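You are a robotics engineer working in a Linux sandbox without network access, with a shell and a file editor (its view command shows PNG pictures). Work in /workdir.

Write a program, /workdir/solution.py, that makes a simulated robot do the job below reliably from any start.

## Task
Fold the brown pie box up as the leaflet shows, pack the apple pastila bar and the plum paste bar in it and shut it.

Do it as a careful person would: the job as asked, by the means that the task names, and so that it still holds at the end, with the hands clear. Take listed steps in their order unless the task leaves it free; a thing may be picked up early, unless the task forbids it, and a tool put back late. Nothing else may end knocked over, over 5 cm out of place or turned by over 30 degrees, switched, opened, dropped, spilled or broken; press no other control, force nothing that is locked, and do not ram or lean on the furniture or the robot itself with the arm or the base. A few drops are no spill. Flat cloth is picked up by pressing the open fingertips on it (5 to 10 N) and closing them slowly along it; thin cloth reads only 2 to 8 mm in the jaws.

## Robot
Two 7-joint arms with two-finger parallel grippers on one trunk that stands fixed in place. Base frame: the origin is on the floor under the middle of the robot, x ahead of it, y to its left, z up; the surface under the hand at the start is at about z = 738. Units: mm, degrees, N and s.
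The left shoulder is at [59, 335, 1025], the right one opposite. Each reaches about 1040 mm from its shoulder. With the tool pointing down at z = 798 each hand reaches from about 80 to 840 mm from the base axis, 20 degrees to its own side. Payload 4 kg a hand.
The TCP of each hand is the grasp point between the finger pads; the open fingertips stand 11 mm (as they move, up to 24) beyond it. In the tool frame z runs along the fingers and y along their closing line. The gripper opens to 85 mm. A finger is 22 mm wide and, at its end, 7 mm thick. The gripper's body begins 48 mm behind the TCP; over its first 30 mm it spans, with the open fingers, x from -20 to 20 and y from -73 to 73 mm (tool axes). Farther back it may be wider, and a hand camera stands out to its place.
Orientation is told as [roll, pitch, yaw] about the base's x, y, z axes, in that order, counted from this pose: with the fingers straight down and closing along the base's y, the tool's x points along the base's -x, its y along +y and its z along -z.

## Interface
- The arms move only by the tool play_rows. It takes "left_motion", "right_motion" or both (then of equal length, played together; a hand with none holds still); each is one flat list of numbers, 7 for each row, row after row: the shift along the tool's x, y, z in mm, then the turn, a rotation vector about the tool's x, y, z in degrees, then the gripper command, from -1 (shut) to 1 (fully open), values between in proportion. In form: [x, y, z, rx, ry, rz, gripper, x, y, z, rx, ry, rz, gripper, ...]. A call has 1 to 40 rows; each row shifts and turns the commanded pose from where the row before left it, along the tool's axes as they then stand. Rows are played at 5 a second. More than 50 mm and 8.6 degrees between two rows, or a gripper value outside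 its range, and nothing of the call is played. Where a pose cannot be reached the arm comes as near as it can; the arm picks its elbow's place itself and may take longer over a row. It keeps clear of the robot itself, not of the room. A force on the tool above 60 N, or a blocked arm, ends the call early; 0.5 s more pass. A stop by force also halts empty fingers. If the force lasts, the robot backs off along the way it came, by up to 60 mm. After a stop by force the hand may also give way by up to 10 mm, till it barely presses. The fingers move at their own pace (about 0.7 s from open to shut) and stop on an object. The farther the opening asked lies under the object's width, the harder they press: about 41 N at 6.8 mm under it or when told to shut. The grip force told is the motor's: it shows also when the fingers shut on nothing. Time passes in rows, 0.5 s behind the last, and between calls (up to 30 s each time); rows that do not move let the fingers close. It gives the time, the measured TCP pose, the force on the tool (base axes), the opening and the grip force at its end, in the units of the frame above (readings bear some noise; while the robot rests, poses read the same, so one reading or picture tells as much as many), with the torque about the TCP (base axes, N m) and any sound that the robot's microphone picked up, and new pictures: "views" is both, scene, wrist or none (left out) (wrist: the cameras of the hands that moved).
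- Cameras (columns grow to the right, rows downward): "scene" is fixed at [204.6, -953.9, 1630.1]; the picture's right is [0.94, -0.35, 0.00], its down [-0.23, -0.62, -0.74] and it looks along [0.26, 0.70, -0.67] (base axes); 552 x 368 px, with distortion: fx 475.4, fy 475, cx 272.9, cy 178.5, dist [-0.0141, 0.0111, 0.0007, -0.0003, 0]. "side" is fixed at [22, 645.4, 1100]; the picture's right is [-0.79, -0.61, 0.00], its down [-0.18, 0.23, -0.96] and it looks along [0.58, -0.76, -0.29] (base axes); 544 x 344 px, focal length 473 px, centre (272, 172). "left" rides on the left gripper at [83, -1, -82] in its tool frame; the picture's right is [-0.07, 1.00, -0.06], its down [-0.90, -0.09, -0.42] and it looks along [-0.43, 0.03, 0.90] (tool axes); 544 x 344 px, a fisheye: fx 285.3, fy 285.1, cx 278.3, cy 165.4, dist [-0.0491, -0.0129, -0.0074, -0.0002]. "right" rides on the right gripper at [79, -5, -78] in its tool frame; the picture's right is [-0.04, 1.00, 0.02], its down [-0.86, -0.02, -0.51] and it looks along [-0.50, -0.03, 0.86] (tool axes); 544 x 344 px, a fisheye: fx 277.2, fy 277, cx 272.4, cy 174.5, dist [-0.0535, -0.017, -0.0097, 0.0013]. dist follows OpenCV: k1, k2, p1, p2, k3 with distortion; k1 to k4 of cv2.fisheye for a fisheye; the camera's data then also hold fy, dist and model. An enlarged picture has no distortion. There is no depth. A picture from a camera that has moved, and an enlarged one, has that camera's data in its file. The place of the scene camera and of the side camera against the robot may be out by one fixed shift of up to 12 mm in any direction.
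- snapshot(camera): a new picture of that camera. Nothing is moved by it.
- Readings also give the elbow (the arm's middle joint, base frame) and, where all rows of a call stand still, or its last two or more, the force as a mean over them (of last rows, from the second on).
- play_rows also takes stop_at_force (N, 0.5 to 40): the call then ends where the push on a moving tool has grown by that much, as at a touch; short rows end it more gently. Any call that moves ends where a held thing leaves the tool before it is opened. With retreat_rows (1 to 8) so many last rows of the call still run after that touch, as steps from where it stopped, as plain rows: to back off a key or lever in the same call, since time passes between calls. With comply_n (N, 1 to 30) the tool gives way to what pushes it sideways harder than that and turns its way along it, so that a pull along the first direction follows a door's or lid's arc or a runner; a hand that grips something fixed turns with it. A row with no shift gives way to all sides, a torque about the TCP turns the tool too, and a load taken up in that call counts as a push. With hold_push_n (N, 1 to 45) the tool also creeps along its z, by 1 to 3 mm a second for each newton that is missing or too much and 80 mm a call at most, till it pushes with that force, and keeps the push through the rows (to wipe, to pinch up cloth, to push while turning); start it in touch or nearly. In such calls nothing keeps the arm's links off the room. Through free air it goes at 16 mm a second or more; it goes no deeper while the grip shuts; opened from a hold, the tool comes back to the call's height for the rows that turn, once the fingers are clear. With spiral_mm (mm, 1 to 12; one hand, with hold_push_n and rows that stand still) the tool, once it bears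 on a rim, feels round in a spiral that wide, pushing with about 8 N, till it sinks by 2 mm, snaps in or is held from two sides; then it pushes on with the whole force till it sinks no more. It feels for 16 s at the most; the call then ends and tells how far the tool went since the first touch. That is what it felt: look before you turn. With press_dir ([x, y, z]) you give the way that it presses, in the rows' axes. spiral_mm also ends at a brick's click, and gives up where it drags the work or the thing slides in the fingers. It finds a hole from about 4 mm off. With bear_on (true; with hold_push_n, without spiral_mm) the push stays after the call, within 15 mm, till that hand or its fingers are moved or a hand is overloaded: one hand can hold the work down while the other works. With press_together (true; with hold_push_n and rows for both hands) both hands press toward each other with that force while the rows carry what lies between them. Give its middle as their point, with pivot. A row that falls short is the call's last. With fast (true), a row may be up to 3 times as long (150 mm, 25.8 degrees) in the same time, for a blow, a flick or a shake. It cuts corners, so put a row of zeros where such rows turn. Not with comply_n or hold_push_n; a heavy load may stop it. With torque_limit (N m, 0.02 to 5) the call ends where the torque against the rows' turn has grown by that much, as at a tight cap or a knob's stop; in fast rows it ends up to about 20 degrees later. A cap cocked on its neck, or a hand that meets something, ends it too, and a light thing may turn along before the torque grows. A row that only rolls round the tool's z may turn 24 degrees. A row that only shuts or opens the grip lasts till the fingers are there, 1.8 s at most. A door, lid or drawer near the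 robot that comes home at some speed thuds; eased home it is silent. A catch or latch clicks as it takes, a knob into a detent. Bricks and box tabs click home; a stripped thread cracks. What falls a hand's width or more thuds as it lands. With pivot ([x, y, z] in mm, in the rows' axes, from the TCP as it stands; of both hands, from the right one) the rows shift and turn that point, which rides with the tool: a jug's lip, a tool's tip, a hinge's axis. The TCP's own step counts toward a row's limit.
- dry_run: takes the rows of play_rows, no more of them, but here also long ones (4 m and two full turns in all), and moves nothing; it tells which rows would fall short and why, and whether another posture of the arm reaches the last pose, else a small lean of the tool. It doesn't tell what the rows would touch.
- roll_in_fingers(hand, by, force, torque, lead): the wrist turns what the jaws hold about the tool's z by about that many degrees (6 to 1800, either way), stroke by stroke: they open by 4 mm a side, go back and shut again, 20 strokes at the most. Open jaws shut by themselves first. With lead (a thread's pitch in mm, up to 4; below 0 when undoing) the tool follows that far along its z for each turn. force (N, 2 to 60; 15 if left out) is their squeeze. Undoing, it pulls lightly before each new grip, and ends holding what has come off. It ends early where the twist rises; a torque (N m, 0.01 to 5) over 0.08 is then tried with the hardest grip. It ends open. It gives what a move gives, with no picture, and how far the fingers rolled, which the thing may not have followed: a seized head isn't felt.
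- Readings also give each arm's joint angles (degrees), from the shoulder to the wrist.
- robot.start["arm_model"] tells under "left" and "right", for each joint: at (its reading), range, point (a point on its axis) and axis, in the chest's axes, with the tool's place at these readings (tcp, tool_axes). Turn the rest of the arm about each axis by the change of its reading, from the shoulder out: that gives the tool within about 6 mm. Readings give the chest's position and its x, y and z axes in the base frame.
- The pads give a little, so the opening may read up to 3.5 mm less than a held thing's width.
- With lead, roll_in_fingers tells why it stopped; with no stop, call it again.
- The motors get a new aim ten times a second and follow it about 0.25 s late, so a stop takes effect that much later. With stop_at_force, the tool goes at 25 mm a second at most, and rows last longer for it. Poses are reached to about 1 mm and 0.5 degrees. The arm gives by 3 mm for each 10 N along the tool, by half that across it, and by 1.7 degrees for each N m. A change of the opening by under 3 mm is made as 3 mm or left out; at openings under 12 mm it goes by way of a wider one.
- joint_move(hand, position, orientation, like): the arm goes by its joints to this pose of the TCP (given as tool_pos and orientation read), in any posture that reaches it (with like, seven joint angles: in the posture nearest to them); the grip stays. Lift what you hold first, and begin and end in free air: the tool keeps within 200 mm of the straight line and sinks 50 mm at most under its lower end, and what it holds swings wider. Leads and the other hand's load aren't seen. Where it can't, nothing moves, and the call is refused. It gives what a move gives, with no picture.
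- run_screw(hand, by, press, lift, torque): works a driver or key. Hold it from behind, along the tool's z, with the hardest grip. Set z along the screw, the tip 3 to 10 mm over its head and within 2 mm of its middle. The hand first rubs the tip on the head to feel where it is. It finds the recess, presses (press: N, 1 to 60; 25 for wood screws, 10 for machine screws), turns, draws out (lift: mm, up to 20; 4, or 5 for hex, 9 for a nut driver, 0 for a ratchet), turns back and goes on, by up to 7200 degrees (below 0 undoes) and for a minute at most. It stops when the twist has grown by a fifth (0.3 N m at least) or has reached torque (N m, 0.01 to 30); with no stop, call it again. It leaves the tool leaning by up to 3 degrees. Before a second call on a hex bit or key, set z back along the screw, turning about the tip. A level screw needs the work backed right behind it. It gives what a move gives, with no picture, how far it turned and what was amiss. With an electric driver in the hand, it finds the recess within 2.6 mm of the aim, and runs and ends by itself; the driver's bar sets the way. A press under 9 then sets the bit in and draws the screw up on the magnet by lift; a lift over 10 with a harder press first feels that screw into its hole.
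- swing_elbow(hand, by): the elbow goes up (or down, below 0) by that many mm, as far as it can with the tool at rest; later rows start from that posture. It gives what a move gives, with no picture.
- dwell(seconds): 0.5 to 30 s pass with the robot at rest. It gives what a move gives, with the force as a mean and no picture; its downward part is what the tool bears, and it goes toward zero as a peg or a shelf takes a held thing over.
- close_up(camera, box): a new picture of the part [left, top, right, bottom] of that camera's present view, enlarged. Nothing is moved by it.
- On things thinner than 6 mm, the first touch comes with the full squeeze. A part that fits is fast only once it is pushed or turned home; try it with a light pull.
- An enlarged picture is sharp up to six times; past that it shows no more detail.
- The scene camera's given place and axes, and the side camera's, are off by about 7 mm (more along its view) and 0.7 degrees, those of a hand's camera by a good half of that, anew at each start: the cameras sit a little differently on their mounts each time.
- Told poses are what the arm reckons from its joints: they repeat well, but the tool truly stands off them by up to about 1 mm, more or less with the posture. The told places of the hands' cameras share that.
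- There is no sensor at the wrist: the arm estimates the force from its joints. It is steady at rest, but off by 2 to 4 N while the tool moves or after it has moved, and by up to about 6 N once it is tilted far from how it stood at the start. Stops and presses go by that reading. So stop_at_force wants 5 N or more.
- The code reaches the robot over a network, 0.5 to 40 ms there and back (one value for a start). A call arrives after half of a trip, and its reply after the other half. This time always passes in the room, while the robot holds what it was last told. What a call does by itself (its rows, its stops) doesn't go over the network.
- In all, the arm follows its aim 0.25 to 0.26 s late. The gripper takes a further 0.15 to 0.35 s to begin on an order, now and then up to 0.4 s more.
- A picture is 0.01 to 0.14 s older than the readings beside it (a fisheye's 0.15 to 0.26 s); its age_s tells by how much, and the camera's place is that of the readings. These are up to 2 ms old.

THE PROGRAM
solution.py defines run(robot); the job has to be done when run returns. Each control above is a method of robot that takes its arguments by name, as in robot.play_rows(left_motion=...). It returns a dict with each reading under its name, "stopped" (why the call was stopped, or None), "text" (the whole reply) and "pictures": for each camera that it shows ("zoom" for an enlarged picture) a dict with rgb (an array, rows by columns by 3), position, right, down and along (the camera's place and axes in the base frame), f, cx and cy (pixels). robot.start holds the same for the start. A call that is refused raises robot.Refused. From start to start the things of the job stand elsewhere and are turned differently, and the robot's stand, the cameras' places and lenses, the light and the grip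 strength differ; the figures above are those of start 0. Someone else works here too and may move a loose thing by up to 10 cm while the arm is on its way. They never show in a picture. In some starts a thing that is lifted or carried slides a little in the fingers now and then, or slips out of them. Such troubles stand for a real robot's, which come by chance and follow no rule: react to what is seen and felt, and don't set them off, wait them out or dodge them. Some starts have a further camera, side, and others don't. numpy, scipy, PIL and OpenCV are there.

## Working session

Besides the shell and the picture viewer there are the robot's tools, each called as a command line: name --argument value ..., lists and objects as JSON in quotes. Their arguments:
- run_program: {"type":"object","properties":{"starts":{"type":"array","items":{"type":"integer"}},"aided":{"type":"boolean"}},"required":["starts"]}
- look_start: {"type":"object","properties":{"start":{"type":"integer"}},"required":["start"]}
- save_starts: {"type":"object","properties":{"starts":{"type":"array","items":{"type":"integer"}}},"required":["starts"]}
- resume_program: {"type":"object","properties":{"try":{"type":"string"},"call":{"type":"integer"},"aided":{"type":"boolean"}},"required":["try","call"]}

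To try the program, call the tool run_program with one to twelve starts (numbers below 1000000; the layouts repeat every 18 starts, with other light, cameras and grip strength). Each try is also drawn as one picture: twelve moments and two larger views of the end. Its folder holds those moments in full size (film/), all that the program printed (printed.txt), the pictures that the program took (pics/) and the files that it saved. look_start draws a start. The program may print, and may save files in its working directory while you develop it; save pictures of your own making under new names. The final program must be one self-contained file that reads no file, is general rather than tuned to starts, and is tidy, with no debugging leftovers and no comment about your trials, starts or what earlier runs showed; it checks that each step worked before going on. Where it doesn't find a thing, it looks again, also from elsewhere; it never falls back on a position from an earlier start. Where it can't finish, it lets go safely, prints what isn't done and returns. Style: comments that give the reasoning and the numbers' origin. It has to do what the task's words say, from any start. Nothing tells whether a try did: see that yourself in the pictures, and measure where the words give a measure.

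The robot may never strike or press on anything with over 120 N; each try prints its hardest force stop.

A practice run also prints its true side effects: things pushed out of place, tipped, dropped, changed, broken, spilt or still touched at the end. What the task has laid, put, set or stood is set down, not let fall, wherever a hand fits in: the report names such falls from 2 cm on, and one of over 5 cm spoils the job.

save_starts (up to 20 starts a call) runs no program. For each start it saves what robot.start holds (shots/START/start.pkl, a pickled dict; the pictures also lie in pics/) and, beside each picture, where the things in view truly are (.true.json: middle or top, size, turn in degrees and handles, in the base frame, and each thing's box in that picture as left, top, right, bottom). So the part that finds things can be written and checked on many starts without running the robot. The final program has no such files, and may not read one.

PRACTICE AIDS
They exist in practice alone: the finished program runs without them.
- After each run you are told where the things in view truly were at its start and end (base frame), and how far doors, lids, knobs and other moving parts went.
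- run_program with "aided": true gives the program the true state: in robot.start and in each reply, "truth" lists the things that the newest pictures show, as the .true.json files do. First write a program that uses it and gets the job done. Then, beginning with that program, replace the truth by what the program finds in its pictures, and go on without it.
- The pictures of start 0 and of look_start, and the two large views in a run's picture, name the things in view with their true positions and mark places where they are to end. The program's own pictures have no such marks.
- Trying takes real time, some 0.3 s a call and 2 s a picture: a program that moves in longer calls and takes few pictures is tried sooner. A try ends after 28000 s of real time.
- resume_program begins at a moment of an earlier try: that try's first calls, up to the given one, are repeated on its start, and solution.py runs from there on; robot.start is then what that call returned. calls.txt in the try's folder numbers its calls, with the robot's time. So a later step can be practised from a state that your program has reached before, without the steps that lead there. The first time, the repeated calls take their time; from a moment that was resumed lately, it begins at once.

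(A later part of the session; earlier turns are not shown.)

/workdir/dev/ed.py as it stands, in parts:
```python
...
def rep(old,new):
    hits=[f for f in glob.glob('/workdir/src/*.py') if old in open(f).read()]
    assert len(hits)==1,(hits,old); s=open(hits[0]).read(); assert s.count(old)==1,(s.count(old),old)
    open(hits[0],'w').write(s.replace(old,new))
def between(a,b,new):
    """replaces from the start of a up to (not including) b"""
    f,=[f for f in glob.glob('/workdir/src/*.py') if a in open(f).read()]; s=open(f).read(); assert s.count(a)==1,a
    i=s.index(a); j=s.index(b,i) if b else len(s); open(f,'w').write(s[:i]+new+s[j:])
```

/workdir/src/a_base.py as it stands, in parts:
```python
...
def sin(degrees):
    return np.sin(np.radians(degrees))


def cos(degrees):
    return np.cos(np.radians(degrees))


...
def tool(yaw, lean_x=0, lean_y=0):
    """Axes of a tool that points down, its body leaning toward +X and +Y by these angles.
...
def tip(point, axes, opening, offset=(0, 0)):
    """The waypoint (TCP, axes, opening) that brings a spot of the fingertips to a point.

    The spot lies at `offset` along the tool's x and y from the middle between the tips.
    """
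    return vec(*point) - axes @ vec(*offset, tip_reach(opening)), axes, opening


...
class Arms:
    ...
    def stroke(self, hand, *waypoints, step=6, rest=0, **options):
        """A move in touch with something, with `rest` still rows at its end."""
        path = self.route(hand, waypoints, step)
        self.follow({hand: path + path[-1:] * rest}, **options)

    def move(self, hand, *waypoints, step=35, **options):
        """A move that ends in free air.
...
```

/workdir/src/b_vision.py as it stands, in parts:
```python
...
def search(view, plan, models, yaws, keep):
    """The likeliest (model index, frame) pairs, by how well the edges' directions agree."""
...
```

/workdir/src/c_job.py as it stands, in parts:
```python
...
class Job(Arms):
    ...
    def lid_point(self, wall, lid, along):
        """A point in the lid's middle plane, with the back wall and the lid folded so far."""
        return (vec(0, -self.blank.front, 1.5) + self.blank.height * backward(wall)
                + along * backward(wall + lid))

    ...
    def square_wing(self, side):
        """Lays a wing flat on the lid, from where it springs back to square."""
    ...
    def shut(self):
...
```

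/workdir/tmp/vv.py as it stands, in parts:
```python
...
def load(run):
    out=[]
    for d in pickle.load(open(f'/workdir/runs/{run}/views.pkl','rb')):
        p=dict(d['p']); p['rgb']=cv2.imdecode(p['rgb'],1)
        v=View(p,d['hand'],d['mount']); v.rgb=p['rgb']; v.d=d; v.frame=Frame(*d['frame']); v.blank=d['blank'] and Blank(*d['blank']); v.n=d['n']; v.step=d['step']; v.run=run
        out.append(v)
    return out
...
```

```bash
cd /workdir && sed -n 440,840p src/c_job.py
```

```text
            self.follow({"right": [place(opening, 0) for opening in (60, 30, 0, 0, 0)]})
            if not self.has_card("right"):
                raise Unfinished(what + " can't be pinched")

        def unpinch(opening, what):
            if not self.has_card("right"):
                raise Unfinished(what + " slipped from the fingers")
            self.jaws("right", opening)

        self.move("right", tip((-110, blank.back_end - 35, 260), tool(180, 0, -62), 85))
        self.tip_tray(grip, TIPPING)
        pinch(lambda *jaws: tipped_wing(-1, -3, 0, *jaws), 110, "the lid")
        self.tip_tray(grip, LOWERING, [self.wing_grip(-1, wall, 0, 0) for wall in TIPPING])
        self.follow({"right": [self.wing_grip(-1, wall, 0, 0) for wall in steps(TILT, 88, 12)]})
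        self.tip_tray(grip, TIPPING,
                      [self.wing_grip(-1, wall, 0, 0) for wall in np.linspace(88, sag, 12)])
        for side in -1, 1:
            if side == 1:
                pinch(lambda *jaws: tipped_wing(1, sag, 0, *jaws), 110, "a wing")
            self.follow({"right": [tipped_wing(side, sag, angle, 0) for angle in
                                   (*steps(0, 102, 14), *[102] * 18, *steps(102, 56, 7))]})
            unpinch(40, "a wing")
            self.move("right", tipped_wing(side, sag, 56, 40, 110), step=25)
        # The flap is left half creased: springing against the front wall, it holds the lid shut.
        pinch(lambda *jaws: self.tipped(self.flap_grip(sag, 0, *jaws), TILT), 45, "the flap")
        states = steps((TILT, sag, 0), (0, 1, 100), 20)
        self.tip_tray(grip, states[:, 0], [self.flap_grip(*state, 0) for state in states[:, 1:]])
        self.follow({"right": [self.flap_grip(1, angle, 0)
                               for angle in (*[100] * 12, *steps(100, 55, 7))]})
        unpinch(24, "the flap")
        self.move("right", self.flap_grip(1, 55, 24, 70), step=20)

    def square_wing(self, side):
        """Lays a wing flat on the lid, from where it springs back to square."""
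        wing = self.blank.wing
        crease = self.lid_point(0, 0, 78) + (side * self.blank.wing_crease, 0, 0)
        radius, give = wing - 12, 13  # the lid swings aside by `give` under the push

        def pad(out, z, opening=30):
            return tip(crease + (side * out, 0, z), tool(90), opening, (0, -side * opening / 2))

        def arc(*angles):
            return [pad(radius * cos(a) - give, radius * sin(a), min(30, a / 3 - 18))
                    for a in angles]

        # The lid has sprung up. The inner finger presses it down by the top of the half folded
        # wing till the outer one bears on the wing's edge, where it has the most leverage.
        out, z = wing * cos(56) - 10, wing * sin(56) - 12
        self.move("right", pad(out + 30, 115))
        self.stroke("right", *[pad(out + opening, z, opening) for opening in (30, 24, 18, 12)],
                    step=15, rest=2)
        self.stroke("right", pad(4, radius - 2, 12), *arc(90, 110, 130, 150, 170),
                    pad(-radius - give, -1), step=5, rest=6)
        self.stroke("right", *arc(150, 120), pad(0, radius), pad(16, radius), step=8)
        self.move("right", pad(16, 115))

    def wing_stands(self, view, side):
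        """Whether a wing's edge is over its crease. Half folded, it shows 25 mm farther out."""
        blank = self.blank
        points = [[self.lid_point(0, 0, along) + (side * (blank.wing_crease + out), 0, blank.wing)
                   for along in np.arange(55, blank.lid - 25)] for out in range(-15, 13)]
        return shows_cut_edge(view, self.frame.to_base(points))

    def square_wings(self):
        sides = [1, -1]
        for x in 12, -15, 30, 0:
            for side in sides:
                self.square_wing(side)
            view = self.look_down("right", self.lid_point(0, 0, 70) + (x, 0, 280))
            sides = [side for side in sides if not self.wing_stands(view, side)]
            if not sides:
                return
        raise Unfinished("a wing doesn't stand up")

    def raise_back(self):
        """Creases the back wall for good and leaves the lid leaning open."""
        blank, grip = self.blank, self.commanded("left")
        position, axes, _ = under = self.tipped(self.lid_push(-2, 0, 0.46, -14, TILT), TILT)
        self.move("right", tip((-40, blank.back_end - 10, 130), tool(180, -10, -35), 0),
                  (position - (0.54 * blank.lid + blank.flap + 8) * axes[:, 2], axes, 0))
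        self.tip_tray(grip, TIPPING)
        self.stroke("right", under, self.tipped(self.lid_push(0, 0, 0.46, 0, TILT), TILT), step=20)
        self.tip_tray(grip, LOWERING, [
            self.lid_push(1.2 * (TILT - tilt), 0.3 * (TILT - tilt), 0.46, 0, tilt)
            for tilt in LOWERING])
        upright = 90, 22, 0.48
        states = [*steps((1.2 * TILT, 0.3 * TILT, 0.46), upright, 16), *[upright] * 24,
                  *steps(upright, (24, 4, 0.48), 16)]
        self.follow({"right": [self.lid_push(*state) for state in states]})
        # The wall springs back to about 40 degrees, which shows the print on the lid's outside.
        lid = [self.lid_point(40, 7, blank.lid / 2 + along) for along in range(-60, 60)]
        face = self.frame.to_base(np.array(lid)[:, None] + [(x, 0, 0) for x in range(-60, 60)])
        if find_apple(self.view_from("right", self.behind_lid()), face) is None:
            raise Unfinished("the back wall doesn't stay up")
        self.jaws("left", 30)
        self.move("left", self.shifted("left", (0, 0, 90)), step=20)

    def behind_lid(self):
        position, axes, opening = self.lid_push(24, 4, 0.48)
        return position + 150 * backward(30), axes, opening

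    def locate_tray(self):
        return self.locate("left", self.blank.rim(), (0, 20, 270))

    # ------------------------------------------------------------------------ the bars

    def sight(self, name, view):
        """The Bar of that name, if the picture shows it.

        Of its two ways round, that one is taken whose X points away from the left shoulder.
        """
        clues = view, BARS[name], self.frame.origin[2]
        bar = find_label(*clues) or find_wrapper(*clues)
        if bar is None:
            return None
        out = bar.origin - SHOULDER["left"]
        middle = (np.degrees(np.arctan2(out[1], out[0])) * 3 + self.frame.yaw) / 4
        return Bar(bar.origin, (bar.yaw - middle + 90) % 180 + middle - 90, bar.up, bar.width)

    def seek(self, name, bar=None):
        """Looks round for a bar, unless it has been sighted, and then at it from close by."""
        board = self.frame.from_base(self.board)
        eyes = [board + (*shift, 380)
                for shift in ((0, 0), (150, 0), (-130, 0), (0, 200), (0, -150))]
        for eye in eyes + [vec(20, 60, 330)] + eyes[:1]:
            bar = bar or self.sight(name, self.look("left", eye, tool(180, -24)))
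            if bar:
                eye = self.frame.from_base(bar.to_base((0, 0, 110) + UPRIGHT @ EYE))
                bar = self.sight(name, self.look("left", eye, bar.axes @ UPRIGHT))
            if bar:
                return bar
        raise Unfinished(f"the {name} can't be found")

    def leans(self, bar):
        """How far the left hand must lean along a bar, and at need across it, to get at it."""
        x, y, _ = self.frame.from_base(bar.origin) - (0, self.blank.front - 3, 0)
        if abs(x) < self.blank.side + 20 and abs(y) < 62:  # the knuckles would meet the front wall
            return -12, 18 * np.sign(y * cos(bar.yaw - self.frame.yaw))
        shoulder = bar.from_base(SHOULDER["left"])
        for along, across in (12, 0), (22, 0), (22, 3), (22, 6), (25, 10), (28, 15):
            leans = -along, across * np.sign(shoulder[1])
            if np.linalg.norm((0, 0, 70) - WRIST * tool(180, *leans)[:, 2] - shoulder) < 718:
                break
        return leans

    def astride(self, place, leans, rise, opening):
        """The jaws across a bar whose top is at `place`, their tips `rise` over it."""
        axes = about_z(place.yaw - self.frame.yaw) @ tool(180, *leans)
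        point = self.frame.from_base(place.origin) + (0, 0, rise)
        return tip(point, axes, BAR_WIDTH)[0], axes, opening

    def grip_gently(self, width):
        """Closes on a bar with about 2 N, twice what holds it; gives that opening, or None.

        Jaws that are stopped over a millimetre short of their aim squeeze with 20 N, which
        dents the paste. They make no change under 3 mm, so each step starts from wider.
        """
        for opening in np.arange(width + 1, width - 4, -0.25):
            self.follow({"left": [self.shifted("left", opening=width + 6.2)] * 4
                         + [self.shifted("left", opening=opening)] * 6})
            if self.grip("left") >= 1.8:
                return opening
        return None

    def holds_bar(self):
        """The grip's reading scatters by 0.3 N, so a low one is taken several times."""
        forces = [self.grip("left")]
        while np.mean(forces) < 1.4 and len(forces) < 5:
            self.stroke("left", self.commanded("left"))
            forces.append(self.grip("left"))
        return np.mean(forces) > 0.7

    def level_bar(self, bar):
        """Draws a fallen bar that leans on something downhill, till it lies flat."""
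        def at(way, rise):
            place = bar.moved(y=way * np.sign(bar.up @ bar.axes[:, 1]))
            return self.astride(place, self.leans(bar), rise, bar.width + 20)

        self.move("left", at(-4, 60), at(-4, 15))
        if self.lower("left", at(-4, -11)):
            self.lower("left", at(38, -11))
        self.move("left", self.shifted("left", (0, 0, 60)), step=15)

    def pick_bar(self, name, bar, leans):
        """Grips a bar if it still lies there; gives the opening that holds it, or None."""
        def at(rise, play):
            return self.astride(place, leans, rise, bar.width + play)

        place = bar
        place = self.sight(name, self.view_from("left", at(70, 12), at(25, 12)))
        if not (place and place.near(bar, 8, 4)):
            return None
        # Only the thin fingertips fit beside the other bar with room to spare. They centre
        # the bar before the fingers go deeper.
        if not self.lower("left", at(-4.5, 12)):
            return None
        if leans[1]:
            # Jaws that lean across the bar meet only its edges. They swing upright while
            # they draw it to where they can stand so.
            self.lower("left", at(-11, 8))
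            place = place.moved(y=np.clip(WRIST * sin(leans[1]), -40, 40))
            leans = leans[0], 0
            self.stroke("left", at(-11, 8), step=4)
        self.jaws("left", bar.width + 3)
        self.lower("left", at(-14, 3))
        return self.grip_gently(bar.width)

    def lay_bar(self, bar, lean, opening, y):
        """Carries the gripped bar low over the front wall; says whether it was set down."""
        def at(y, z):
            """The bar across the tray's middle line, with its underside at the height z."""
            return self.astride(self.frame.moved(y=y, z=z + bar.height), (lean, 0), -14, opening)

        def raised(z):
            return vec(*start[:2], at(0, z)[0][2]), axes, opening

        start, axes, _ = self.commanded("left")
        before_wall, low, high = self.blank.front + 50, 40, self.blank.height + 14
        if start[1] > before_wall + 20:
            way = [raised(low), at(before_wall, low), at(before_wall - 15, high)]
        else:
            way = [raised(high)]
        view = self.view_from("left", *way, at(y, high), step=20)
        if not self.holds_bar():
            return False
        if fit([view], self.blank.rim, self.frame, spans=(4, 2.5))[2] < 0.45:
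            self.locate_tray()  # it has been moved
            self.move("left", at(y, high), step=20)
        # The bar may have slid down in the jaws, and then meets the floor early.
        self.stroke("left", at(y, 19), step=12)
        self.lower("left", at(y, 3.5), 5)
        return self.holds_bar()

    def lies_well(self, bar, y):
        """Whether a bar lies level across the tray, from Y = y on, and out of the wings' way."""
        spot = self.frame.from_base(bar.origin)
        return (abs(spot[0]) < max(4, self.blank.wing_crease - 7 - BAR_LENGTH / 2)
                and y - 7 < spot[1] < self.blank.front and abs(spot[2] - 3 - bar.height) < 9
                and abs(sin(bar.yaw - self.frame.yaw)) < sin(7) and bar.up[2] > cos(12))

    def pack(self, name, y):
        """Lays a bar across the tray at Y = y. One that slips out is sought and taken anew."""
        self.locate_tray()
        bar = None
        for _ in range(8):
            bar = self.seek(name, bar)
            if abs(bar.up @ bar.axes[:, 1]) > sin(12):
                self.level_bar(bar)
                continue
            leans = self.leans(bar)
            opening = self.pick_bar(name, bar, leans)
            self.carrying = opening is not None
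            slipped = self.carrying and not self.lay_bar(bar, leans[0], opening, y)
            self.carrying = False
            self.jaws("left", max(bar.width + 4, self.opening["left"]))
            self.move("left", self.within_reach("left", self.shifted("left", (0, 0, 70))), step=15)
            bar = self.sight(name, self.locate_tray())
            if bar and not slipped and self.lies_well(bar, y):
                return
        raise Unfinished(f"the {name} can't be laid in the box")

    def pack_apple_bar(self):
        """The knuckles don't fit next to the front wall, so this bar is pushed there."""
        front = self.blank.front
        self.pack("apple pastila bar", front - 72)

        def behind_bar(y, z):
            return tip((0, y - BAR_WIDTH / 2, z), tool(270, -8), 40, (11, 0))

        self.move("left", behind_bar(front - 81, 90))
        self.stroke("left", behind_bar(front - 81, 12), step=15)
        self.stroke("left", behind_bar(front - 38, 12), behind_bar(front - 46, 12), step=4)
        self.move("left", behind_bar(front - 46, 100), step=20)

    def pack_plum_bar(self):
        front = self.blank.front
        self.pack("plum paste bar", min(front - 100, -20))

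    # ------------------------------------------------------------------------ shutting

    def lid_press(self, wall, lid, into=0):
        """As lid_push, with the fingers moving toward the lid's free end as it comes down."""
        return self.lid_push(wall, lid, np.interp(lid, (10, 60, 90), (0.46, 0.52, 0.6)), into)

    def tuck_lid_in(self):
        """The right hand pushes the lid over while the left one tucks the flap in."""
        blank, front = self.blank, self.blank.front
        self.locate_tray()
        fence, horn = tool(90, 0, 55), tool(90, -12, 8)
        # The back wall is stiffer than the light tray's hold on the table: fence the tray in.
        self.move("left", tip((0, front + 40, 100), fence, 60),
                  tip((0, front + 14, 0.6 * blank.height), fence, 60, (11, 0)))
        self.stroke("left", tip((0, front + 3, 0.6 * blank.height), fence, 60, (11, 0)))
        # At these angles of the lid, the flap's edge is 20 mm over the rim and 16 mm under it.
        ajar, entered = np.degrees(np.arccos((blank.flap + vec(20, -16)) / blank.lid))

        def flap_edge(lid, angle):
            return (self.lid_point(90, lid, blank.lid) + (0, 2, 0)
                    + blank.flap * backward(90 + lid + angle) + 1.5 * backward(lid + angle))

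        def tuck(point):
            return tip(point, horn, 24, (11, 0))

        self.move("right", self.behind_lid(), self.lid_push(24, 4, 0.48))
        # The back wall has to stand before the lid bends far, or the wings meet the back ears.
        self.stroke("right", *[self.lid_press(*state) for state in (
            (45, 10), (65, 15), (90, 25), (90, 45), (90, ajar))], step=5)
        self.move("left", tip((0, front + 60, 50), fence, 24),
                  tuck(flap_edge(ajar, 40) + (0, 20, -18)), step=20)
        self.stroke("left", *[tuck(flap_edge(ajar, angle) + (0, -2.5, -18))
                              for angle in steps(30, 102, 7)], step=4)
        z, lids = flap_edge(ajar, 102)[2] - 18, steps(ajar, entered, 10)
        edges = [min(flap_edge(lid, 102)[1], front - 11) for lid in lids]
        self.follow({"left": [tuck((0, y, z)) for y in edges],
                     "right": [self.lid_press(90, lid) for lid in lids]})
        self.move("left", tuck((0, front + 5, z + 5)), tuck((0, front + 60, z + 30)), step=8)
        self.stroke("right", self.lid_press(90, 82), step=3)

    def lid_gap(self):
        """How far the lid's middle stands over the rim, by the parallax of its red apple."""
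        views = [self.look("left", (-20, y, 270), self.frame.axes @ tool(180, -22))
                 for y in (0, 130)]
        self.park("left")
        top = self.frame.origin[2] + self.blank.height + 3
        lid = Plan(self.frame.origin, (60, 60), top, 1)
        apples = [find_apple(view, lid.points) for view in views]
        if any(apple is None for apple in apples):
            return np.inf
        eyes = [view.pose()[0] for view in views]
        rays = np.subtract(apples, eyes)
        parts = np.linalg.lstsq(np.c_[rays[0], -rays[1]], eyes[1] - eyes[0], rcond=None)[0]
        gap = (eyes[0] + parts[0] * rays[0])[2] - top
        return gap if gap > -8 else np.inf  # red that lies deeper is the plum bar in an open box

    def shut(self):
        def over_lid(z):
            return self.lid_press(90, 90, -z)

        gap = np.inf
        for depth in 1.5, 3, 4.5:
            if gap > 20:  # the flap is out of the tray
                self.tuck_lid_in()
            else:
                self.move("right", over_lid(150), over_lid(gap + 15))
            # Held down for some seconds, the lid's crease loses most of its spring.
            self.stroke("right", over_lid(0), over_lid(-depth), step=3, rest=30)
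            self.move("right", over_lid(5), over_lid(150), step=10)
            self.park("right")
            self.robot.dwell(seconds=3)
            gap = self.lid_gap()
            if gap < 4:
                return
        raise Unfinished("the lid doesn't stay down")

    def let_go(self):
        """Frees both hands from whatever they hold, and lifts them clear."""
        for hand in reversed(HANDS):
            self.aim[hand] = self._read(hand)
            try:
                if hand in self.bearing:
                    self.release(hand)
                if hand == "left" and self.carrying:
                    self.lower(hand, self.shifted(hand, (0, 0, 8 - self.tip_at(hand)[2])), 5)
                self.jaws(hand, min(85, self.width(hand) + 10))
                self.move(hand, self.shifted(hand, -60 * self.commanded(hand)[1][:, 2]), step=15)
            except (Unfinished, self.robot.Refused) as trouble:
                print(f"The {hand} hand can't be lifted clear: {trouble}")


STEPS = [(Job.survey, "find the flat box"),
         (Job.place_blank, "hold it down"),
         (Job.fold_sides, "fold the side walls"),
         (Job.fold_ears, "fold the ears"),
         (Job.raise_front, "raise the front wall"),
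         (Job.roll_inner_wall, "roll the inner wall over"),
         (Job.lock_tabs, "lock its tabs"),
         (Job.place_tray, "make room for the lid"),
         (Job.crease_lid, "crease the lid"),
         (Job.square_wings, "fold the wings"),
         (Job.raise_back, "raise the back wall"),
         (Job.pack_apple_bar, "pack the apple pastila bar"),
         (Job.pack_plum_bar, "pack the plum paste bar"),
         (Job.shut, "shut the box")]


def run(robot):
    job = Job(robot)
    for index, (step, _) in enumerate(STEPS):
        try:
            step(job)
        except (Unfinished, robot.Refused) as trouble:
            job.let_go()
            print(f"Stopped: {trouble}. Not done:", ", ".join(name for _, name in STEPS[index:]))
            return
    print("The box is folded, packed and shut.")
```

```bash
cd /workdir && cat dev/t_log.py && cat dev/t_exp.py && cat dev/resume.py && cat dev/build.py && cat tmp/e1.py && grep -n "def square_wing(" -A 26 tmp/final_072.py && cat dev/ed.py; ls runs | tail -12
```

```text
# ---- development wrapper: logs the truth, hides it from the job
import pickle,sys,zlib,base64,time,traceback
FROM=None; UNTIL=None; STATE=None
_SH={'right side':'ns','left side':'fs','right front ear':'nfe','left front ear':'ffe','right back ear':'nbe','left back ear':'fbe','front wall':'fw','wall top':'wt','inner wall':'iw','back wall':'bw','lid':'lid','right lid wing':'nw','left lid wing':'fwg','lid flap':'flap'}
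_f=lambda v:'['+' '.join(f'{x:.0f}' for x in v)+']'
def LOG(*a):
    with open('log.txt','a') as f: print(*a,file=f)
class Spy:
    def __init__(s,r):
        s.r=r; s.Refused=r.Refused; s.T={}; s.n=0; s.shown={}; s.pos={}; s.job=None; s.start=s.note(r.start); s.peak=0
    def note(s,r):
        r=dict(r)
        for t in r.pop('truth',None) or []: s.T[t['name']]=t
        return r
    def angles(s): return {v:s.T['brown pie box '+k]['now'] for k,v in _SH.items() if 'brown pie box '+k in s.T}
    def __getattr__(s,name):
        def call(**kw):
            r=s.note(getattr(s.r,name)(**kw)); s.n+=1; j=s.job; fr=sys._getframe(1)
            while fr.f_code.co_name in('play','follow','stroke','move','jaws','look','view_from','both','tip_tray'): fr=fr.f_back
            o=f"{s.n} {fr.f_code.co_name}+{fr.f_lineno-fr.f_code.co_firstlineno}"; old=j.reply; j.reply=r
            for h in HANDS:
                if h+'_motion' in kw: o+=f" | {h[0]} p{_f(j.tip_at(h))} e{_f(j.measured(h)[0]-j.commanded(h)[0])} F{_f(j.force(h))} g{j.width(h):.1f}/{j.grip(h):.0f}"
            j.reply=old; o+=' |'
            for k,a in s.angles().items():
                if abs(a-s.shown.get(k,0))>1.5: o+=f' {k}={a:.0f}'; s.shown[k]=a
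            for k,t in s.T.items():
                if k.startswith('brown pie box '): continue
                p=np.r_[j.frame.from_base(t['centre']),(t.get('yaw',0)-j.frame.yaw+90)%180-90,t.get('tilt',0)]; key=p if k[0]=='b' else np.r_[t['centre'],t.get('yaw',0)]
                if k in s.pos and abs(key-s.pos[k]).max()>1.6: o+=f' {k[:5]}{_f(p)}'; s.pos[k]=key
                s.pos.setdefault(k,key)
            extra=[l[:110] for l in r['text'].split('\n') if l and not l.startswith(('clock','left_','right_','chest','right joints','left joints','stops so far')) and 'as much as was asked' not in l]
            LOG(o,*extra); return r
        return call
_fit=fit
def fit(*a,**k):
    r=_fit(*a,**k); LOG('   fit',np.round(r[0].origin,1),round(r[0].yaw,1),np.round(r[1],1),round(r[2],2)); return r
_look=Job.view_from; VIEWS=[]
def view_from(self,*a,**k):
    v=_look(self,*a,**k); p=dict(self.reply['pictures'][v.hand]); p['rgb']=cv2.imencode('.png',p['rgb'])[1]
    VIEWS.append(dict(p=p,hand=v.hand,n=self.robot.n,step=self.robot.step,mount=v.mount,frame=(*self.frame.origin,self.frame.yaw),T=dict(self.robot.T),blank=self.blank and (2*self.blank.side,2*self.blank.front,self.blank.height))); return v
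Job.view_from=view_from
def _pack(x):
    if isinstance(x,(Frame,Blank,Table,Plan)): return ('@',type(x).__name__,{k:_pack(v.astype(np.int16) if k=='distance' else v) for k,v in vars(x).items() if k!='points'})
    return x
def _unpack(x):
    if isinstance(x,tuple) and len(x)==3 and isinstance(x[0],str) and x[0]=='@':
        o=object.__new__(globals()[x[1]]); vars(o).update({k:_unpack(v.astype(float) if k=='distance' else v) for k,v in x[2].items()}); return o
    return x
def run(robot):
    spy=Spy(robot); job=spy.job=Job(spy); states={}; names=[s.__name__ for s,_ in STEPS]; shown={}; out=[]
    if STATE:
        spy.n,st=pickle.loads(zlib.decompress(base64.b64decode(STATE))); vars(job).update({k:_unpack(v) for k,v in st.items()})
    try:
        for name in names[names.index(FROM or names[0]):names.index(UNTIL or names[-1])+1]:
            states[name]=(spy.n,pickle.loads(pickle.dumps({k:_pack(v) for k,v in vars(job).items() if k not in('robot','reply')}))); spy.step=name
            LOG('==',name); getattr(job,name)()
            if name=='survey': out.append(f'WLH{_f([2*job.blank.side,2*job.blank.front,job.blank.height])}')
            if name in('place_blank','place_tray'): out.append('@'+_f([*job.frame.origin[:2],job.frame.yaw]))
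            ch={k:a for k,a in spy.angles().items() if abs(a-shown.get(k,0))>3}; shown.update(ch)
            if ch: out.append(' '.join(f'{k}{a:.0f}' for k,a in ch.items()))
        out.append('DONE')
    except (Unfinished,robot.Refused) as e: out.append(f'FAILED {name} call {spy.n}: {e}')
    except Exception: out.append(traceback.format_exc()[-700:])
    print('; '.join(out)); pickle.dump(states,open('states.pkl','wb')); pickle.dump(VIEWS,open('views.pkl','wb'))
_gap=Job.lid_gap
def lid_gap(self):
    g=_gap(self); LOG('   gap',g); print('gap',round(g,1),end='; '); return g
Job.lid_gap=lid_gap
DROPS={}
_lay=Job.lay_bar
def lay_bar(self,bar,lean,opening,y):
    d=DROPS.get(self.robot.step)
    if not d: return _lay(self,bar,lean,opening,y)
    dy,z=d.pop(0); z=z or self.blank.height+14; s,ax,_=self.commanded('left')
    w=self.astride(self.frame.moved(y=self.blank.front+dy,z=z+bar.height),(lean,0),-14,opening)
    self.move('left',(vec(*s[:2],w[0][2]),ax,opening),w,step=20); self.jaws('left',bar.width+4); LOG('DROP',dy,z); return False
Job.lay_bar=lay_bar
def run(robot):
    spy=Spy(robot); job=spy.job=Job(spy); spy.step='exp'
    for c in ('scene','left','right'): spy.note(robot.snapshot(camera=c))
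    b=spy.T['brown pie box']; job.frame=Frame(*b['centre'][:2],b['centre'][2]-1.6,(b['yaw'])%360-180); job.blank=Blank(*WLH)
    try: EXP(job)
    except (Unfinished,robot.Refused) as e: print('FAILED',e)
    pickle.dump(VIEWS,open('views.pkl','wb'))
"""python3 dev/resume.py RUNDIR STEP [UNTIL]: builds a solution that goes on from that step"""
import sys,pickle,zlib,base64,subprocess,glob
d=glob.glob('/workdir/runs/'+sys.argv[1]+'*')[0]; st=pickle.load(open(d+'/states.pkl','rb'))[sys.argv[2]]
open('/workdir/tmp/state.py','w').write(f"FROM={sys.argv[2]!r}; UNTIL={(sys.argv[3:] or [None])[0]!r}; STATE={base64.b64encode(zlib.compress(pickle.dumps(st)))!r}\n")
subprocess.run(['python3','/workdir/dev/build.py','/workdir/dev/t_log.py','/workdir/tmp/state.py']); print(d,'call',st[0])
import sys,glob
s=''.join(open(f).read() for f in sorted(glob.glob('/workdir/src/*.py')))
for t in sys.argv[1:]: s+='\n'+(open(t).read() if t.endswith('.py') else t+'\n')
open('/workdir/solution.py','w').write(s)
WLH=142,165,50
def EXP(self):
    side=1; hand='right'; length=self.blank.height; axes=tool(90); nm='fs'
    crease = vec(side * self.blank.side, self.blank.front - 105, 0); outward=vec(side,0,0)
    back = (0, -7 * np.sign(outward @ axes[:, 1]))
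    def reached():
        point = self.tip_at(hand, back) - crease; a=self.robot.angles()[nm]; b=self.robot.T['brown pie box']
        LOG('     ',round(point @ outward,2), round(point[1],1),round(point[2],2),self.force(hand).round(1),a,'d',round(49*sin(a)-point[2]-0.6,2),self.frame.from_base(b['centre']).round(1),round(b['yaw']-180-self.frame.yaw,1),self.force('left').round(),self.width(hand)); return point @ outward, point[2]
    radius=reached()[0]; p,ax,_=self.commanded(hand)
    rows=[(p+(8-np.interp(a,(3,18),(8,16)) + radius * (cos(a) - 1),0,2+radius*sin(a)),ax,0) for a in range(37)]
    for i,j in (0,9),(9,13),(13,17),(17,21),(21,37):
        self.follow({hand:rows[i:j]}); reached()
1188:    def square_wing(self, side):
1189-        """Lays a wing flat on the lid, from where it springs back to square."""
1190-        crease = self.lid_point(0, 0, 78) + (side * self.blank.wing_crease, 0, 0)
1191-        radius, give = self.blank.wing - 12, 17  # the lid swings aside by `give` under the push
1192-
1193-        def pad(out, z):
1194-            return tip(crease + (side * out, 0, z), tool(90), 36, (0, -18 * side))
1195-
1196-        def arc(*angles):
1197-            return [pad(radius * cos(a) - give, radius * sin(a)) for a in angles]
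1198-
1199-        self.move("right", pad(radius + 10, 85))
1200-        self.stroke("right", pad(radius + 10, radius - 5), step=15)
1201-        self.stroke("right", pad(radius - 8, radius - 5), pad(4, radius),
1202-                    *arc(90, 110, 130, 150, 170), pad(-radius - give, -1), step=5, rest=6)
1203-        self.stroke("right", *arc(150, 120), pad(0, radius), pad(16, radius), step=8)
1204-        self.move("right", pad(16, 85))
1205-
1206-    def wing_stands(self, view, side):
1207-        """Whether a wing's edge is over its crease. Half folded, it shows 25 mm farther out."""
1208-        blank, offsets = self.blank, np.arange(-15, 36)
1209-        points = [[self.lid_point(0, 0, along) + (side * (blank.wing_crease + out), 0, blank.wing)
1210-                   for along in np.arange(55, blank.lid - 25)] for out in offsets]
1211-        return offsets[find_cut_edge(view, self.frame.to_base(points))] < 13
1212-
1213-    def square_wings(self):
1214-        sides = [1, -1]
import glob
def rep(old,new):
    hits=[f for f in glob.glob('/workdir/src/*.py') if old in open(f).read()]
    assert len(hits)==1,(hits,old); s=open(hits[0]).read(); assert s.count(old)==1,(s.count(old),old)
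    open(hits[0],'w').write(s.replace(old,new))
def between(a,b,new):
    """replaces from the start of a up to (not including) b"""
    f,=[f for f in glob.glob('/workdir/src/*.py') if a in open(f).read()]; s=open(f).read(); assert s.count(a)==1,a
    i=s.index(a); j=s.index(b,i) if b else len(s); open(f,'w').write(s[:i]+new+s[j:])
089_start109
090_start109
090_start111
090_start117
090_start38
090_start45
090_start46
091_start109
092_start109
093_start109
093_start111
094_start109
```

```bash
cd /workdir && cat > tmp/fl.py <<'E'
import glob,re
for f in sorted(glob.glob('runs/0[6-9]*/log.txt')):
    st={};out=[];on=False
    for l in open(f):
        if l.startswith('=='):
            if 'square_wings' in l: on=True; out.append(dict(st))
            elif on: out.append(dict(st)); break
        for k,v in re.findall(r' (\w+)=(-?\d+)',l): st[k]=int(v)
        m=re.search(r'\| l .*?g([\d.]+)/(\d+)',l)
        if m: st['g']=m[2]
    if len(out)==2: print(f[5:-8],*[' '.join(f'{k}{o.get(k)}' for k in('bw','lid','nw','fwg'))+' |' for o in out],out[0].get('g'))
E
python3 tmp/fl.py | tail -32; sed -n '/== square_wings/,$p' runs/094_start109/log.txt | head -14 | cut -c1-200
```

```text
060_start16 bw84 lid0 nw56 fwg56 | bw0 lid0 nw95 fwg95 | 37
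067_start14 bwNone lidNone nwNone fwgNone | bw0 lidNone nw94 fwg94 | None
068_start36 bw35 lid-1 nw56 fwg56 | bw0 lid-1 nw94 fwg93 | 25
068_start37 bw34 lid-2 nw56 fwg56 | bw0 lid0 nw94 fwg93 | 26
068_start41 bw36 lid-2 nw56 fwg56 | bw2 lid0 nw95 fwg95 | 43
068_start42 bw-2 lid-2 nw56 fwg56 | bw0 lid0 nw95 fwg94 | 28
068_start43 bw37 lid0 nw55 fwg56 | bw0 lid0 nw95 fwg95 | 41
068_start45 bw32 lid-2 nw56 fwg56 | bw4 lid0 nw93 fwg93 | 38
071_start39 bw35 lid-2 nw55 fwg57 | bw2 lid0 nw94 fwg94 | 42
071_start42 bw83 lid-2 nw56 fwg56 | bw0 lid0 nw94 fwg94 | 27
071_start44 bw33 lid-2 nw56 fwg56 | bw2 lid0 nw94 fwg94 | 33
071_start46 bw85 lid0 nw56 fwg56 | bw0 lid0 nw95 fwg94 | 22
071_start47 bw35 lid0 nw56 fwg56 | bw2 lid0 nw95 fwg95 | 36
071_start48 bw84 lid-1 nw56 fwg56 | bw0 lid-1 nw95 fwg94 | 41
071_start49 bw34 lid-2 nw56 fwg56 | bw0 lid0 nw94 fwg89 | 27
071_start50 bw34 lid0 nw56 fwg56 | bw2 lid0 nw95 fwg95 | 31
071_start51 bw33 lid-2 nw56 fwg56 | bw2 lid0 nw95 fwg94 | 40
071_start53 bw36 lid-1 nw56 fwg56 | bw0 lid-1 nw94 fwg94 | 22
073_start111 bw35 lid-2 nw55 fwg56 | bw2 lid0 nw94 fwg94 | 25
073_start117 bw33 lid-2 nw56 fwg56 | bw2 lid0 nw94 fwg88 | 27
093_start111 bw35 lid0 nw56 fwg57 | bw2 lid0 nw94 fwg94 | 25
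== square_wings
170 square_wing+16 | r p[95 -211 117] e[1 -0 1] F[-2 2 -1] g30.0/0 | ns=90 fs=90 nfe=90 ffe=90 nbe=87 fbe=87 fw=90 wt=94 iw=86 lid=-2 nw=55 fwg=56 flap=54
171 square_wing+17 | r p[85 -210 24] e[-0 0 -0] F[-1 1 -1] g12.4/1 | bw=3 fwg=54
172 square_wing+19 | r p[10 -210 3] e[1 1 3] F[2 1 3] g30.8/2 | bw=0 lid=-0 fwg=89 brown[-11 -2 4 -9 0]
173 square_wing+21 | r p[67 -210 32] e[-0 0 1] F[-2 1 0] g30.0/0 | bw=12 lid=-2 fwg=62 brown[-1 0 4 -1 0]
174 square_wing+22 | r p[67 -211 117] e[-1 -0 1] F[-1 2 -1] g30.0/0 | fwg=56
175 square_wing+16 | r p[-95 -210 116] e[-0 0 -1] F[-1 1 -0] g30.0/0 |
176 square_wing+17 | r p[-85 -211 24] e[0 -0 -0] F[-3 1 -0] g12.8/1 | bw=3
177 square_wing+19 | r p[-9 -211 3] e[-0 -0 3] F[-5 2 5] g30.4/2 | bw=-1 lid=1 nw=90 brown[14 6 4 8 1]
178 square_wing+21 | r p[-67 -210 32] e[1 0 1] F[-1 2 -0] g30.8/1 | bw=12 lid=-2 nw=64 brown[2 0 3 0 0]
179 square_wing+22 | r p[-67 -211 117] e[1 -0 1] F[-1 3 -1] g30.4/0 | nw=55
180 look_down+2 | r p[-36 -203 170] e[-0 -0 -0] F[-1 2 -2] g85.2/0 |
181 square_wing+16 | r p[95 -210 117] e[-0 1 0] F[-2 1 -1] g30.0/0 |
182 square_wing+17 | r p[86 -211 24] e[0 -0 0] F[-2 1 -0] g11.6/0 | bw=2 fwg=53
```

```bash
cd /workdir
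PYTHONPATH=dev python3 - <<'E'
from ed import *
between('    def square_wing(self, side):','    def wing_stands','''    def square_wing(self, side):
        """Lays a wing flat on the lid, from where it springs back to square."""
        crease = self.lid_point(0, 0, 78) + (side * self.blank.wing_crease, 0, 0)
        radius = self.blank.wing - 14

        def outer_finger(out, z, opening=26, lean=0):
            return tip(crease + (side * out, 0, z), tool(90, -side * lean), opening,
                       (0, -side * opening / 2))

        def on_wing(angle, opening=26, lean=0):
            return outer_finger(radius * cos(angle), radius * sin(angle), opening, lean)

        # The lid has sprung up. The inner finger presses it down by the top of the half folded
        # wing, and stays there while the jaws shut.
        out, z = radius * cos(56) - 2, radius * sin(56)
        self.move("right", outer_finger(out + 26, 115))
        self.stroke("right", *[outer_finger(out + opening, z, opening)
                               for opening in (26, 22, 17, 12, 0)], step=15, rest=2)
        # A push would only swing the box aside. So the pinch turns the wing past the upright,
        # to where a push presses the lid on the table.
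        self.stroke("right", *[on_wing(90 + lean, 0, lean) for lean in range(0, 36, 7)], rest=2)
        self.stroke("right", on_wing(135, 14, 28), on_wing(148, 20, 14), on_wing(160),
                    on_wing(182), rest=8)
        self.stroke("right", on_wing(150), on_wing(120), on_wing(90), outer_finger(13, radius),
                    step=8)
        self.move("right", outer_finger(13, 115))

''')
E
python3 dev/resume.py 093_start109 square_wings square_wings
```

```text
/workdir/runs/093_start109 call 169
```

resume_program --try "093_start109" --call 169 --aided true

```text
start 109: the program ran to its end; ended at 636 s after 20 calls; force stops 0; side effects: pie box front is still touched; pie box inner is still touched; picture: runs/095_start109/film.png
truly, at the start (base frame, mm): brown pie box middle [605.0, -243.0, 743.0], turned 147.0 degrees; apple pastila bar middle [727.0, 136.0, 762.0], turned -122.0 degrees; brown pie box inside top [604.0, -245.0, 744.0], turned 147.0 degrees; plum paste bar middle [769.0, 92.0, 762.0], turned -124.0 degrees; brown pie box right back ear middle [467.0, -280.0, 743.0], turned to 0.0 degrees (shut 90.0, open 0.0); brown pie box right side middle [526.0, -191.0, 743.0], turned to -0.0 degrees (shut 90.0, open 0.0); brown pie box back wall middle [547.0, -333.0, 743.0], turned to -0.0 degrees (shut 90.0, open 0.0); brown pie box right lid wing middle [418.0, -374.0, 743.0], turned to 0.0 degrees (shut 90.0, open 0.0); brown pie box lid middle [491.0, -418.0, 743.0], turned to 0.0 degrees (shut 90.0, open 0.0); brown pie box right front ear middle [584.0, -103.0, 743.0], turned to -0.0 degrees (shut 90.0, open 0.0); brown pie box left back ear middle [627.0, -385.0, 743.0], turned to 0.0 degrees (shut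 90.0, open 0.0); brown pie box left side middle [685.0, -296.0, 743.0], turned to -0.0 degrees (shut 90.0, open 0.0); brown pie box front wall middle [664.0, -154.0, 743.0], turned to -0.0 degrees (shut 90.0, open 0.0); brown pie box left lid wing middle [560.0, -467.0, 743.0], turned to 0.0 degrees (shut 90.0, open 0.0); brown pie box wall top middle [680.0, -131.0, 743.0], turned to -0.0 degrees (shut 90.0, open 0.0); brown pie box lid flap middle [437.0, -499.0, 743.0], turned to 0.0 degrees (shut 90.0, open 0.0)
truly, at the end (base frame, mm): brown pie box middle [559.0, -128.0, 743.0], turned 172.0 degrees; apple pastila bar middle [727.0, 136.0, 762.0], turned -122.0 degrees; brown pie box inside top [559.0, -130.0, 745.0], turned 172.0 degrees; plum paste bar middle [769.0, 92.0, 762.0], turned -124.0 degrees; brown pie box right front ear middle [526.0, -44.0, 768.0], turned to 89.6 degrees (shut 90.0, open 0.0); brown pie box wall top middle [569.0, -50.0, 793.0], turned to 94.0 degrees (shut 90.0, open 0.0); brown pie box front wall middle [570.0, -47.0, 768.0], turned to 89.5 degrees (shut 90.0, open 0.0); brown pie box inner wall middle [569.0, -53.0, 768.0], turned to 86.5 degrees (shut 90.0, open 0.0); brown pie box left front ear middle [613.0, -56.0, 768.0], turned to 89.6 degrees (shut 90.0, open 0.0); brown pie box right side middle [489.0, -119.0, 768.0], turned to 89.8 degrees (shut 90.0, open 0.0); brown pie box left side middle [629.0, -138.0, 768.0], turned to 89.8 degrees (shut 90.0, open 0.0); brown pie box right lid wing middle [466.0, -329.0, 763.0], turned to 94.6 degrees (shut 90.0, open 0.0); brown pie box right back ear middle [506.0, -202.0, 768.0], turned to 87.1 degrees (shut 90.0, open 0.0); brown pie box left back ear middle [591.0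, -213.0, 768.0], turned to 87.1 degrees (shut 90.0, open 0.0); brown pie box lid middle [531.0, -335.0, 744.0], turned to -0.6 degrees (shut 90.0, open 0.0); brown pie box back wall middle [545.0, -234.0, 743.0], turned to 1.2 degrees (shut 90.0, open 0.0)
truly, parts that move: brown pie box right back ear turns from 90 (shut) to 0 (open) degrees: 0 at the start, 0 to 87.1 on the way, 87.1 at the end; brown pie box right side turns from 90 (shut) to 0 (open) degrees: -0 at the start, -0 to 89.9 on the way, 89.8 at the end; brown pie box back wall turns from 90 (shut) to 0 (open) degrees: -0 at the start, -0 to 10.2 on the way, 1.2 at the end; brown pie box right lid wing turns from 90 (shut) to 0 (open) degrees: 0 at the start, 0 to 172 on the way, 94.6 at the end; brown pie box lid turns from 90 (shut) to 0 (open) degrees: 0 at the start, -2 to 0 on the way, -0.6 at the end; brown pie box right front ear turns from 90 (shut) to 0 (open) degrees: -0 at the start, -0 to 89.6 on the way, 89.6 at the end; brown pie box left back ear turns from 90 (shut) to 0 (open) degrees: 0 at the start, 0 to 87.1 on the way, 87.1 at the end; brown pie box left side turns from 90 (shut) to 0 (open) degrees: -0 at the start, -0 to 89.9 on the way, 89.8 at the end
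ns90 fs90 nfe90 ffe90 nbe87 fbe87 fw90 wt94 iw86 nw95 fwg94 flap54; DONE
```

```bash
cd /workdir; cut -c1-190 runs/095_start109/log.txt
```

```text
== square_wings
170 square_wing+15 | r p[92 -211 117] e[-1 -0 1] F[-3 1 0] g26.8/0 | ns=90 fs=90 nfe=90 nbe=87 fbe=87 fw=90 wt=94 iw=86 bw=3 lid=-2 nw=55 fwg=56 flap=54
171 square_wing+16 | r p[80 -210 28] e[-0 0 3] F[-2 2 6] g6.4/21 | bw=0 lid=0 fwg=73 brown[3 2 3 0 0]
172 square_wing+20 | r p[50 -211 24] e[-1 -1 1] F[-0 1 2] g3.2/17 | fwg=124 brown[1 1 3 -1 0]
173 square_wing+21 | r p[27 -210 5] e[1 0 4] F[-1 1 9] g26.8/1 | fwg=172 brown[-2 -0 3 -3 0]
174 square_wing+23 | r p[66 -211 30] e[-1 -0 1] F[-2 3 -1] g26.0/0 | fwg=94 brown[1 0 3 -1 0]
175 square_wing+25 | r p[66 -211 116] e[0 -0 -0] F[-2 1 -1] g26.0/0 |
176 square_wing+15 | r p[-93 -211 116] e[0 -0 -0] F[-1 2 -1] g26.0/0 |
177 square_wing+16 | r p[-77 -211 28] e[2 -0 4] F[-2 1 9] g6.4/21 | nw=70
178 square_wing+20 | r p[-50 -212 25] e[1 -1 2] F[-2 1 4] g3.2/16 | nw=124
179 square_wing+21 | r p[-26 -212 3] e[0 -1 3] F[-5 1 6] g27.2/2 | nw=90 brown[10 3 3 5 0]
180 square_wing+23 | r p[-65 -211 29] e[1 -0 -0] F[-0 2 -0] g26.0/0 | bw=10 nw=70 brown[2 0 3 0 0]
181 square_wing+25 | r p[-66 -211 116] e[1 -0 -1] F[-2 1 -1] g26.0/0 | nw=65
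182 look_down+2 | r p[-36 -203 171] e[-0 -0 1] F[-3 2 -1] g85.2/0 | ffe=90
183 square_wing+15 | r p[-93 -210 116] e[0 1 -1] F[-1 2 -1] g25.6/0 |
184 square_wing+16 | r p[-77 -210 29] e[3 1 5] F[-1 3 10] g6.0/21 | bw=0 nw=73
185 square_wing+20 | r p[-50 -210 25] e[1 0 1] F[-1 1 4] g3.2/17 | nw=124
186 square_wing+21 | r p[-25 -210 6] e[1 0 5] F[-3 1 11] g27.2/2 | nw=172
187 square_wing+23 | r p[-66 -210 29] e[0 0 -0] F[-1 2 -1] g26.4/0 | nw=95
188 square_wing+25 | r p[-66 -210 117] e[1 -0 0] F[-2 1 -1] g26.4/0 |
189 look_down+2 | r p[-64 -203 171] e[-1 -0 0] F[-2 3 -1] g85.2/0 |
```

```bash
cd /workdir && PYTHONPATH=dev python3 - <<'E'
from ed import *
between('        # A push would only swing','        self.stroke("right", on_wing(150)','''        # A push would only swing the box aside. So the pinch turns the wing past the upright,
        # to where a push presses the lid on the table.
        self.stroke("right", *[on_wing(90 + lean, 0, lean) for lean in range(0, 43, 7)], rest=4)
        self.stroke("right", on_wing(135, 17, 42), rest=4)
        self.stroke("right", on_wing(148, 21, 22), on_wing(160), on_wing(182), rest=8)
''')
rep('''            return outer_finger(radius * cos(angle), radius * sin(angle), opening, lean)
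''','''            give = np.interp(angle, (90, 130), (0, 8))  # takes up the play in the left's hold
            return outer_finger(radius * cos(angle) - give, radius * sin(angle), opening, lean)
''')
E
python3 dev/resume.py 093_start109 square_wings square_wings
cat > tmp/wr.py <<'E'
import glob,pickle,numpy as np
seen={}
for f in sorted(glob.glob('runs/0[5-9]*/states.pkl')):
    s=pickle.load(open(f,'rb'))
    if 'square_wings' in s:
        st=s['square_wings'][1]; seen[int(f.split('start')[1].split('/')[0])%18]=(f,st['frame'][2],st['blank'][2])
for k,(f,fr,b) in sorted(seen.items()):
    o=[]
    for side in 1,-1:
        l=np.radians(42); r=b['wing']-14
        p=np.array([side*(b['wing_crease']-8-(r+333)*np.sin(l)),-b['front']-b['height']-78,(r+333)*np.cos(l)])
        w=fr['axes']@p+fr['origin']-(59,-335,1025); d=np.linalg.norm(w)
        el=np.arccos((d*d-421**2-314**2)/(2*421*314)); a=np.arctan2(421*np.sin(el),314+421*np.cos(el))-np.arcsin(w[2]/d)
        h=w[:2]/np.linalg.norm(w[:2]); fa=np.r_[h*np.cos(a),-np.sin(a)]; t=fr['axes']@(side*np.sin(l),0,-np.cos(l))
        o+=[round(d),round(np.degrees(el)),round(np.degrees(np.arccos(fa@t)))]
    print(k,f[5:16],fr['origin'][:2].round(),round(fr['yaw']),o)
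E
python3 tmp/wr.py
```

```text
/workdir/runs/093_start109 call 169
0 068_start36 [ 536. -130.] -14 [255, 143, 50, 608, 69, 90]
1 095_start10 [ 557. -128.] -7 [291, 136, 43, 652, 56, 98]
2 068_start38 [ 575. -123.] -10 [304, 134, 39, 659, 53, 100]
3 093_start11 [ 552. -117.] -11 [283, 138, 43, 628, 63, 94]
4 068_start40 [ 579. -127.] -7 [316, 132, 41, 677, 46, 103]
5 068_start41 [603.  21.] -4 [394, 117, 29, 718, 25, 115]
6 071_start42 [ 498. -227.] -24 [189, 155, 67, 542, 86, 79]
7 068_start43 [ 539. -204.] -12 [272, 140, 48, 616, 67, 91]
8 071_start44 [ 516. -206.] -14 [241, 145, 56, 590, 74, 86]
9 073_start11 [ 560. -162.] -14 [288, 137, 44, 623, 65, 93]
10 071_start46 [ 564. -146.] -10 [294, 136, 42, 643, 59, 97]
11 071_start47 [ 542. -128.] -13 [265, 141, 48, 612, 68, 90]
12 071_start48 [ 546. -128.] -14 [268, 141, 46, 608, 69, 90]
13 071_start49 [ 542. -133.] -13 [270, 140, 50, 606, 70, 88]
14 071_start50 [ 539. -127.] -13 [262, 142, 50, 608, 69, 89]
15 071_start51 [ 507. -175.] -11 [231, 147, 57, 593, 73, 87]
16 060_start16 [ 541. -130.] -14 [252, 144, 50, 610, 69, 91]
17 071_start53 [560. -37.] -16 [307, 133, 40, 616, 67, 90]
```

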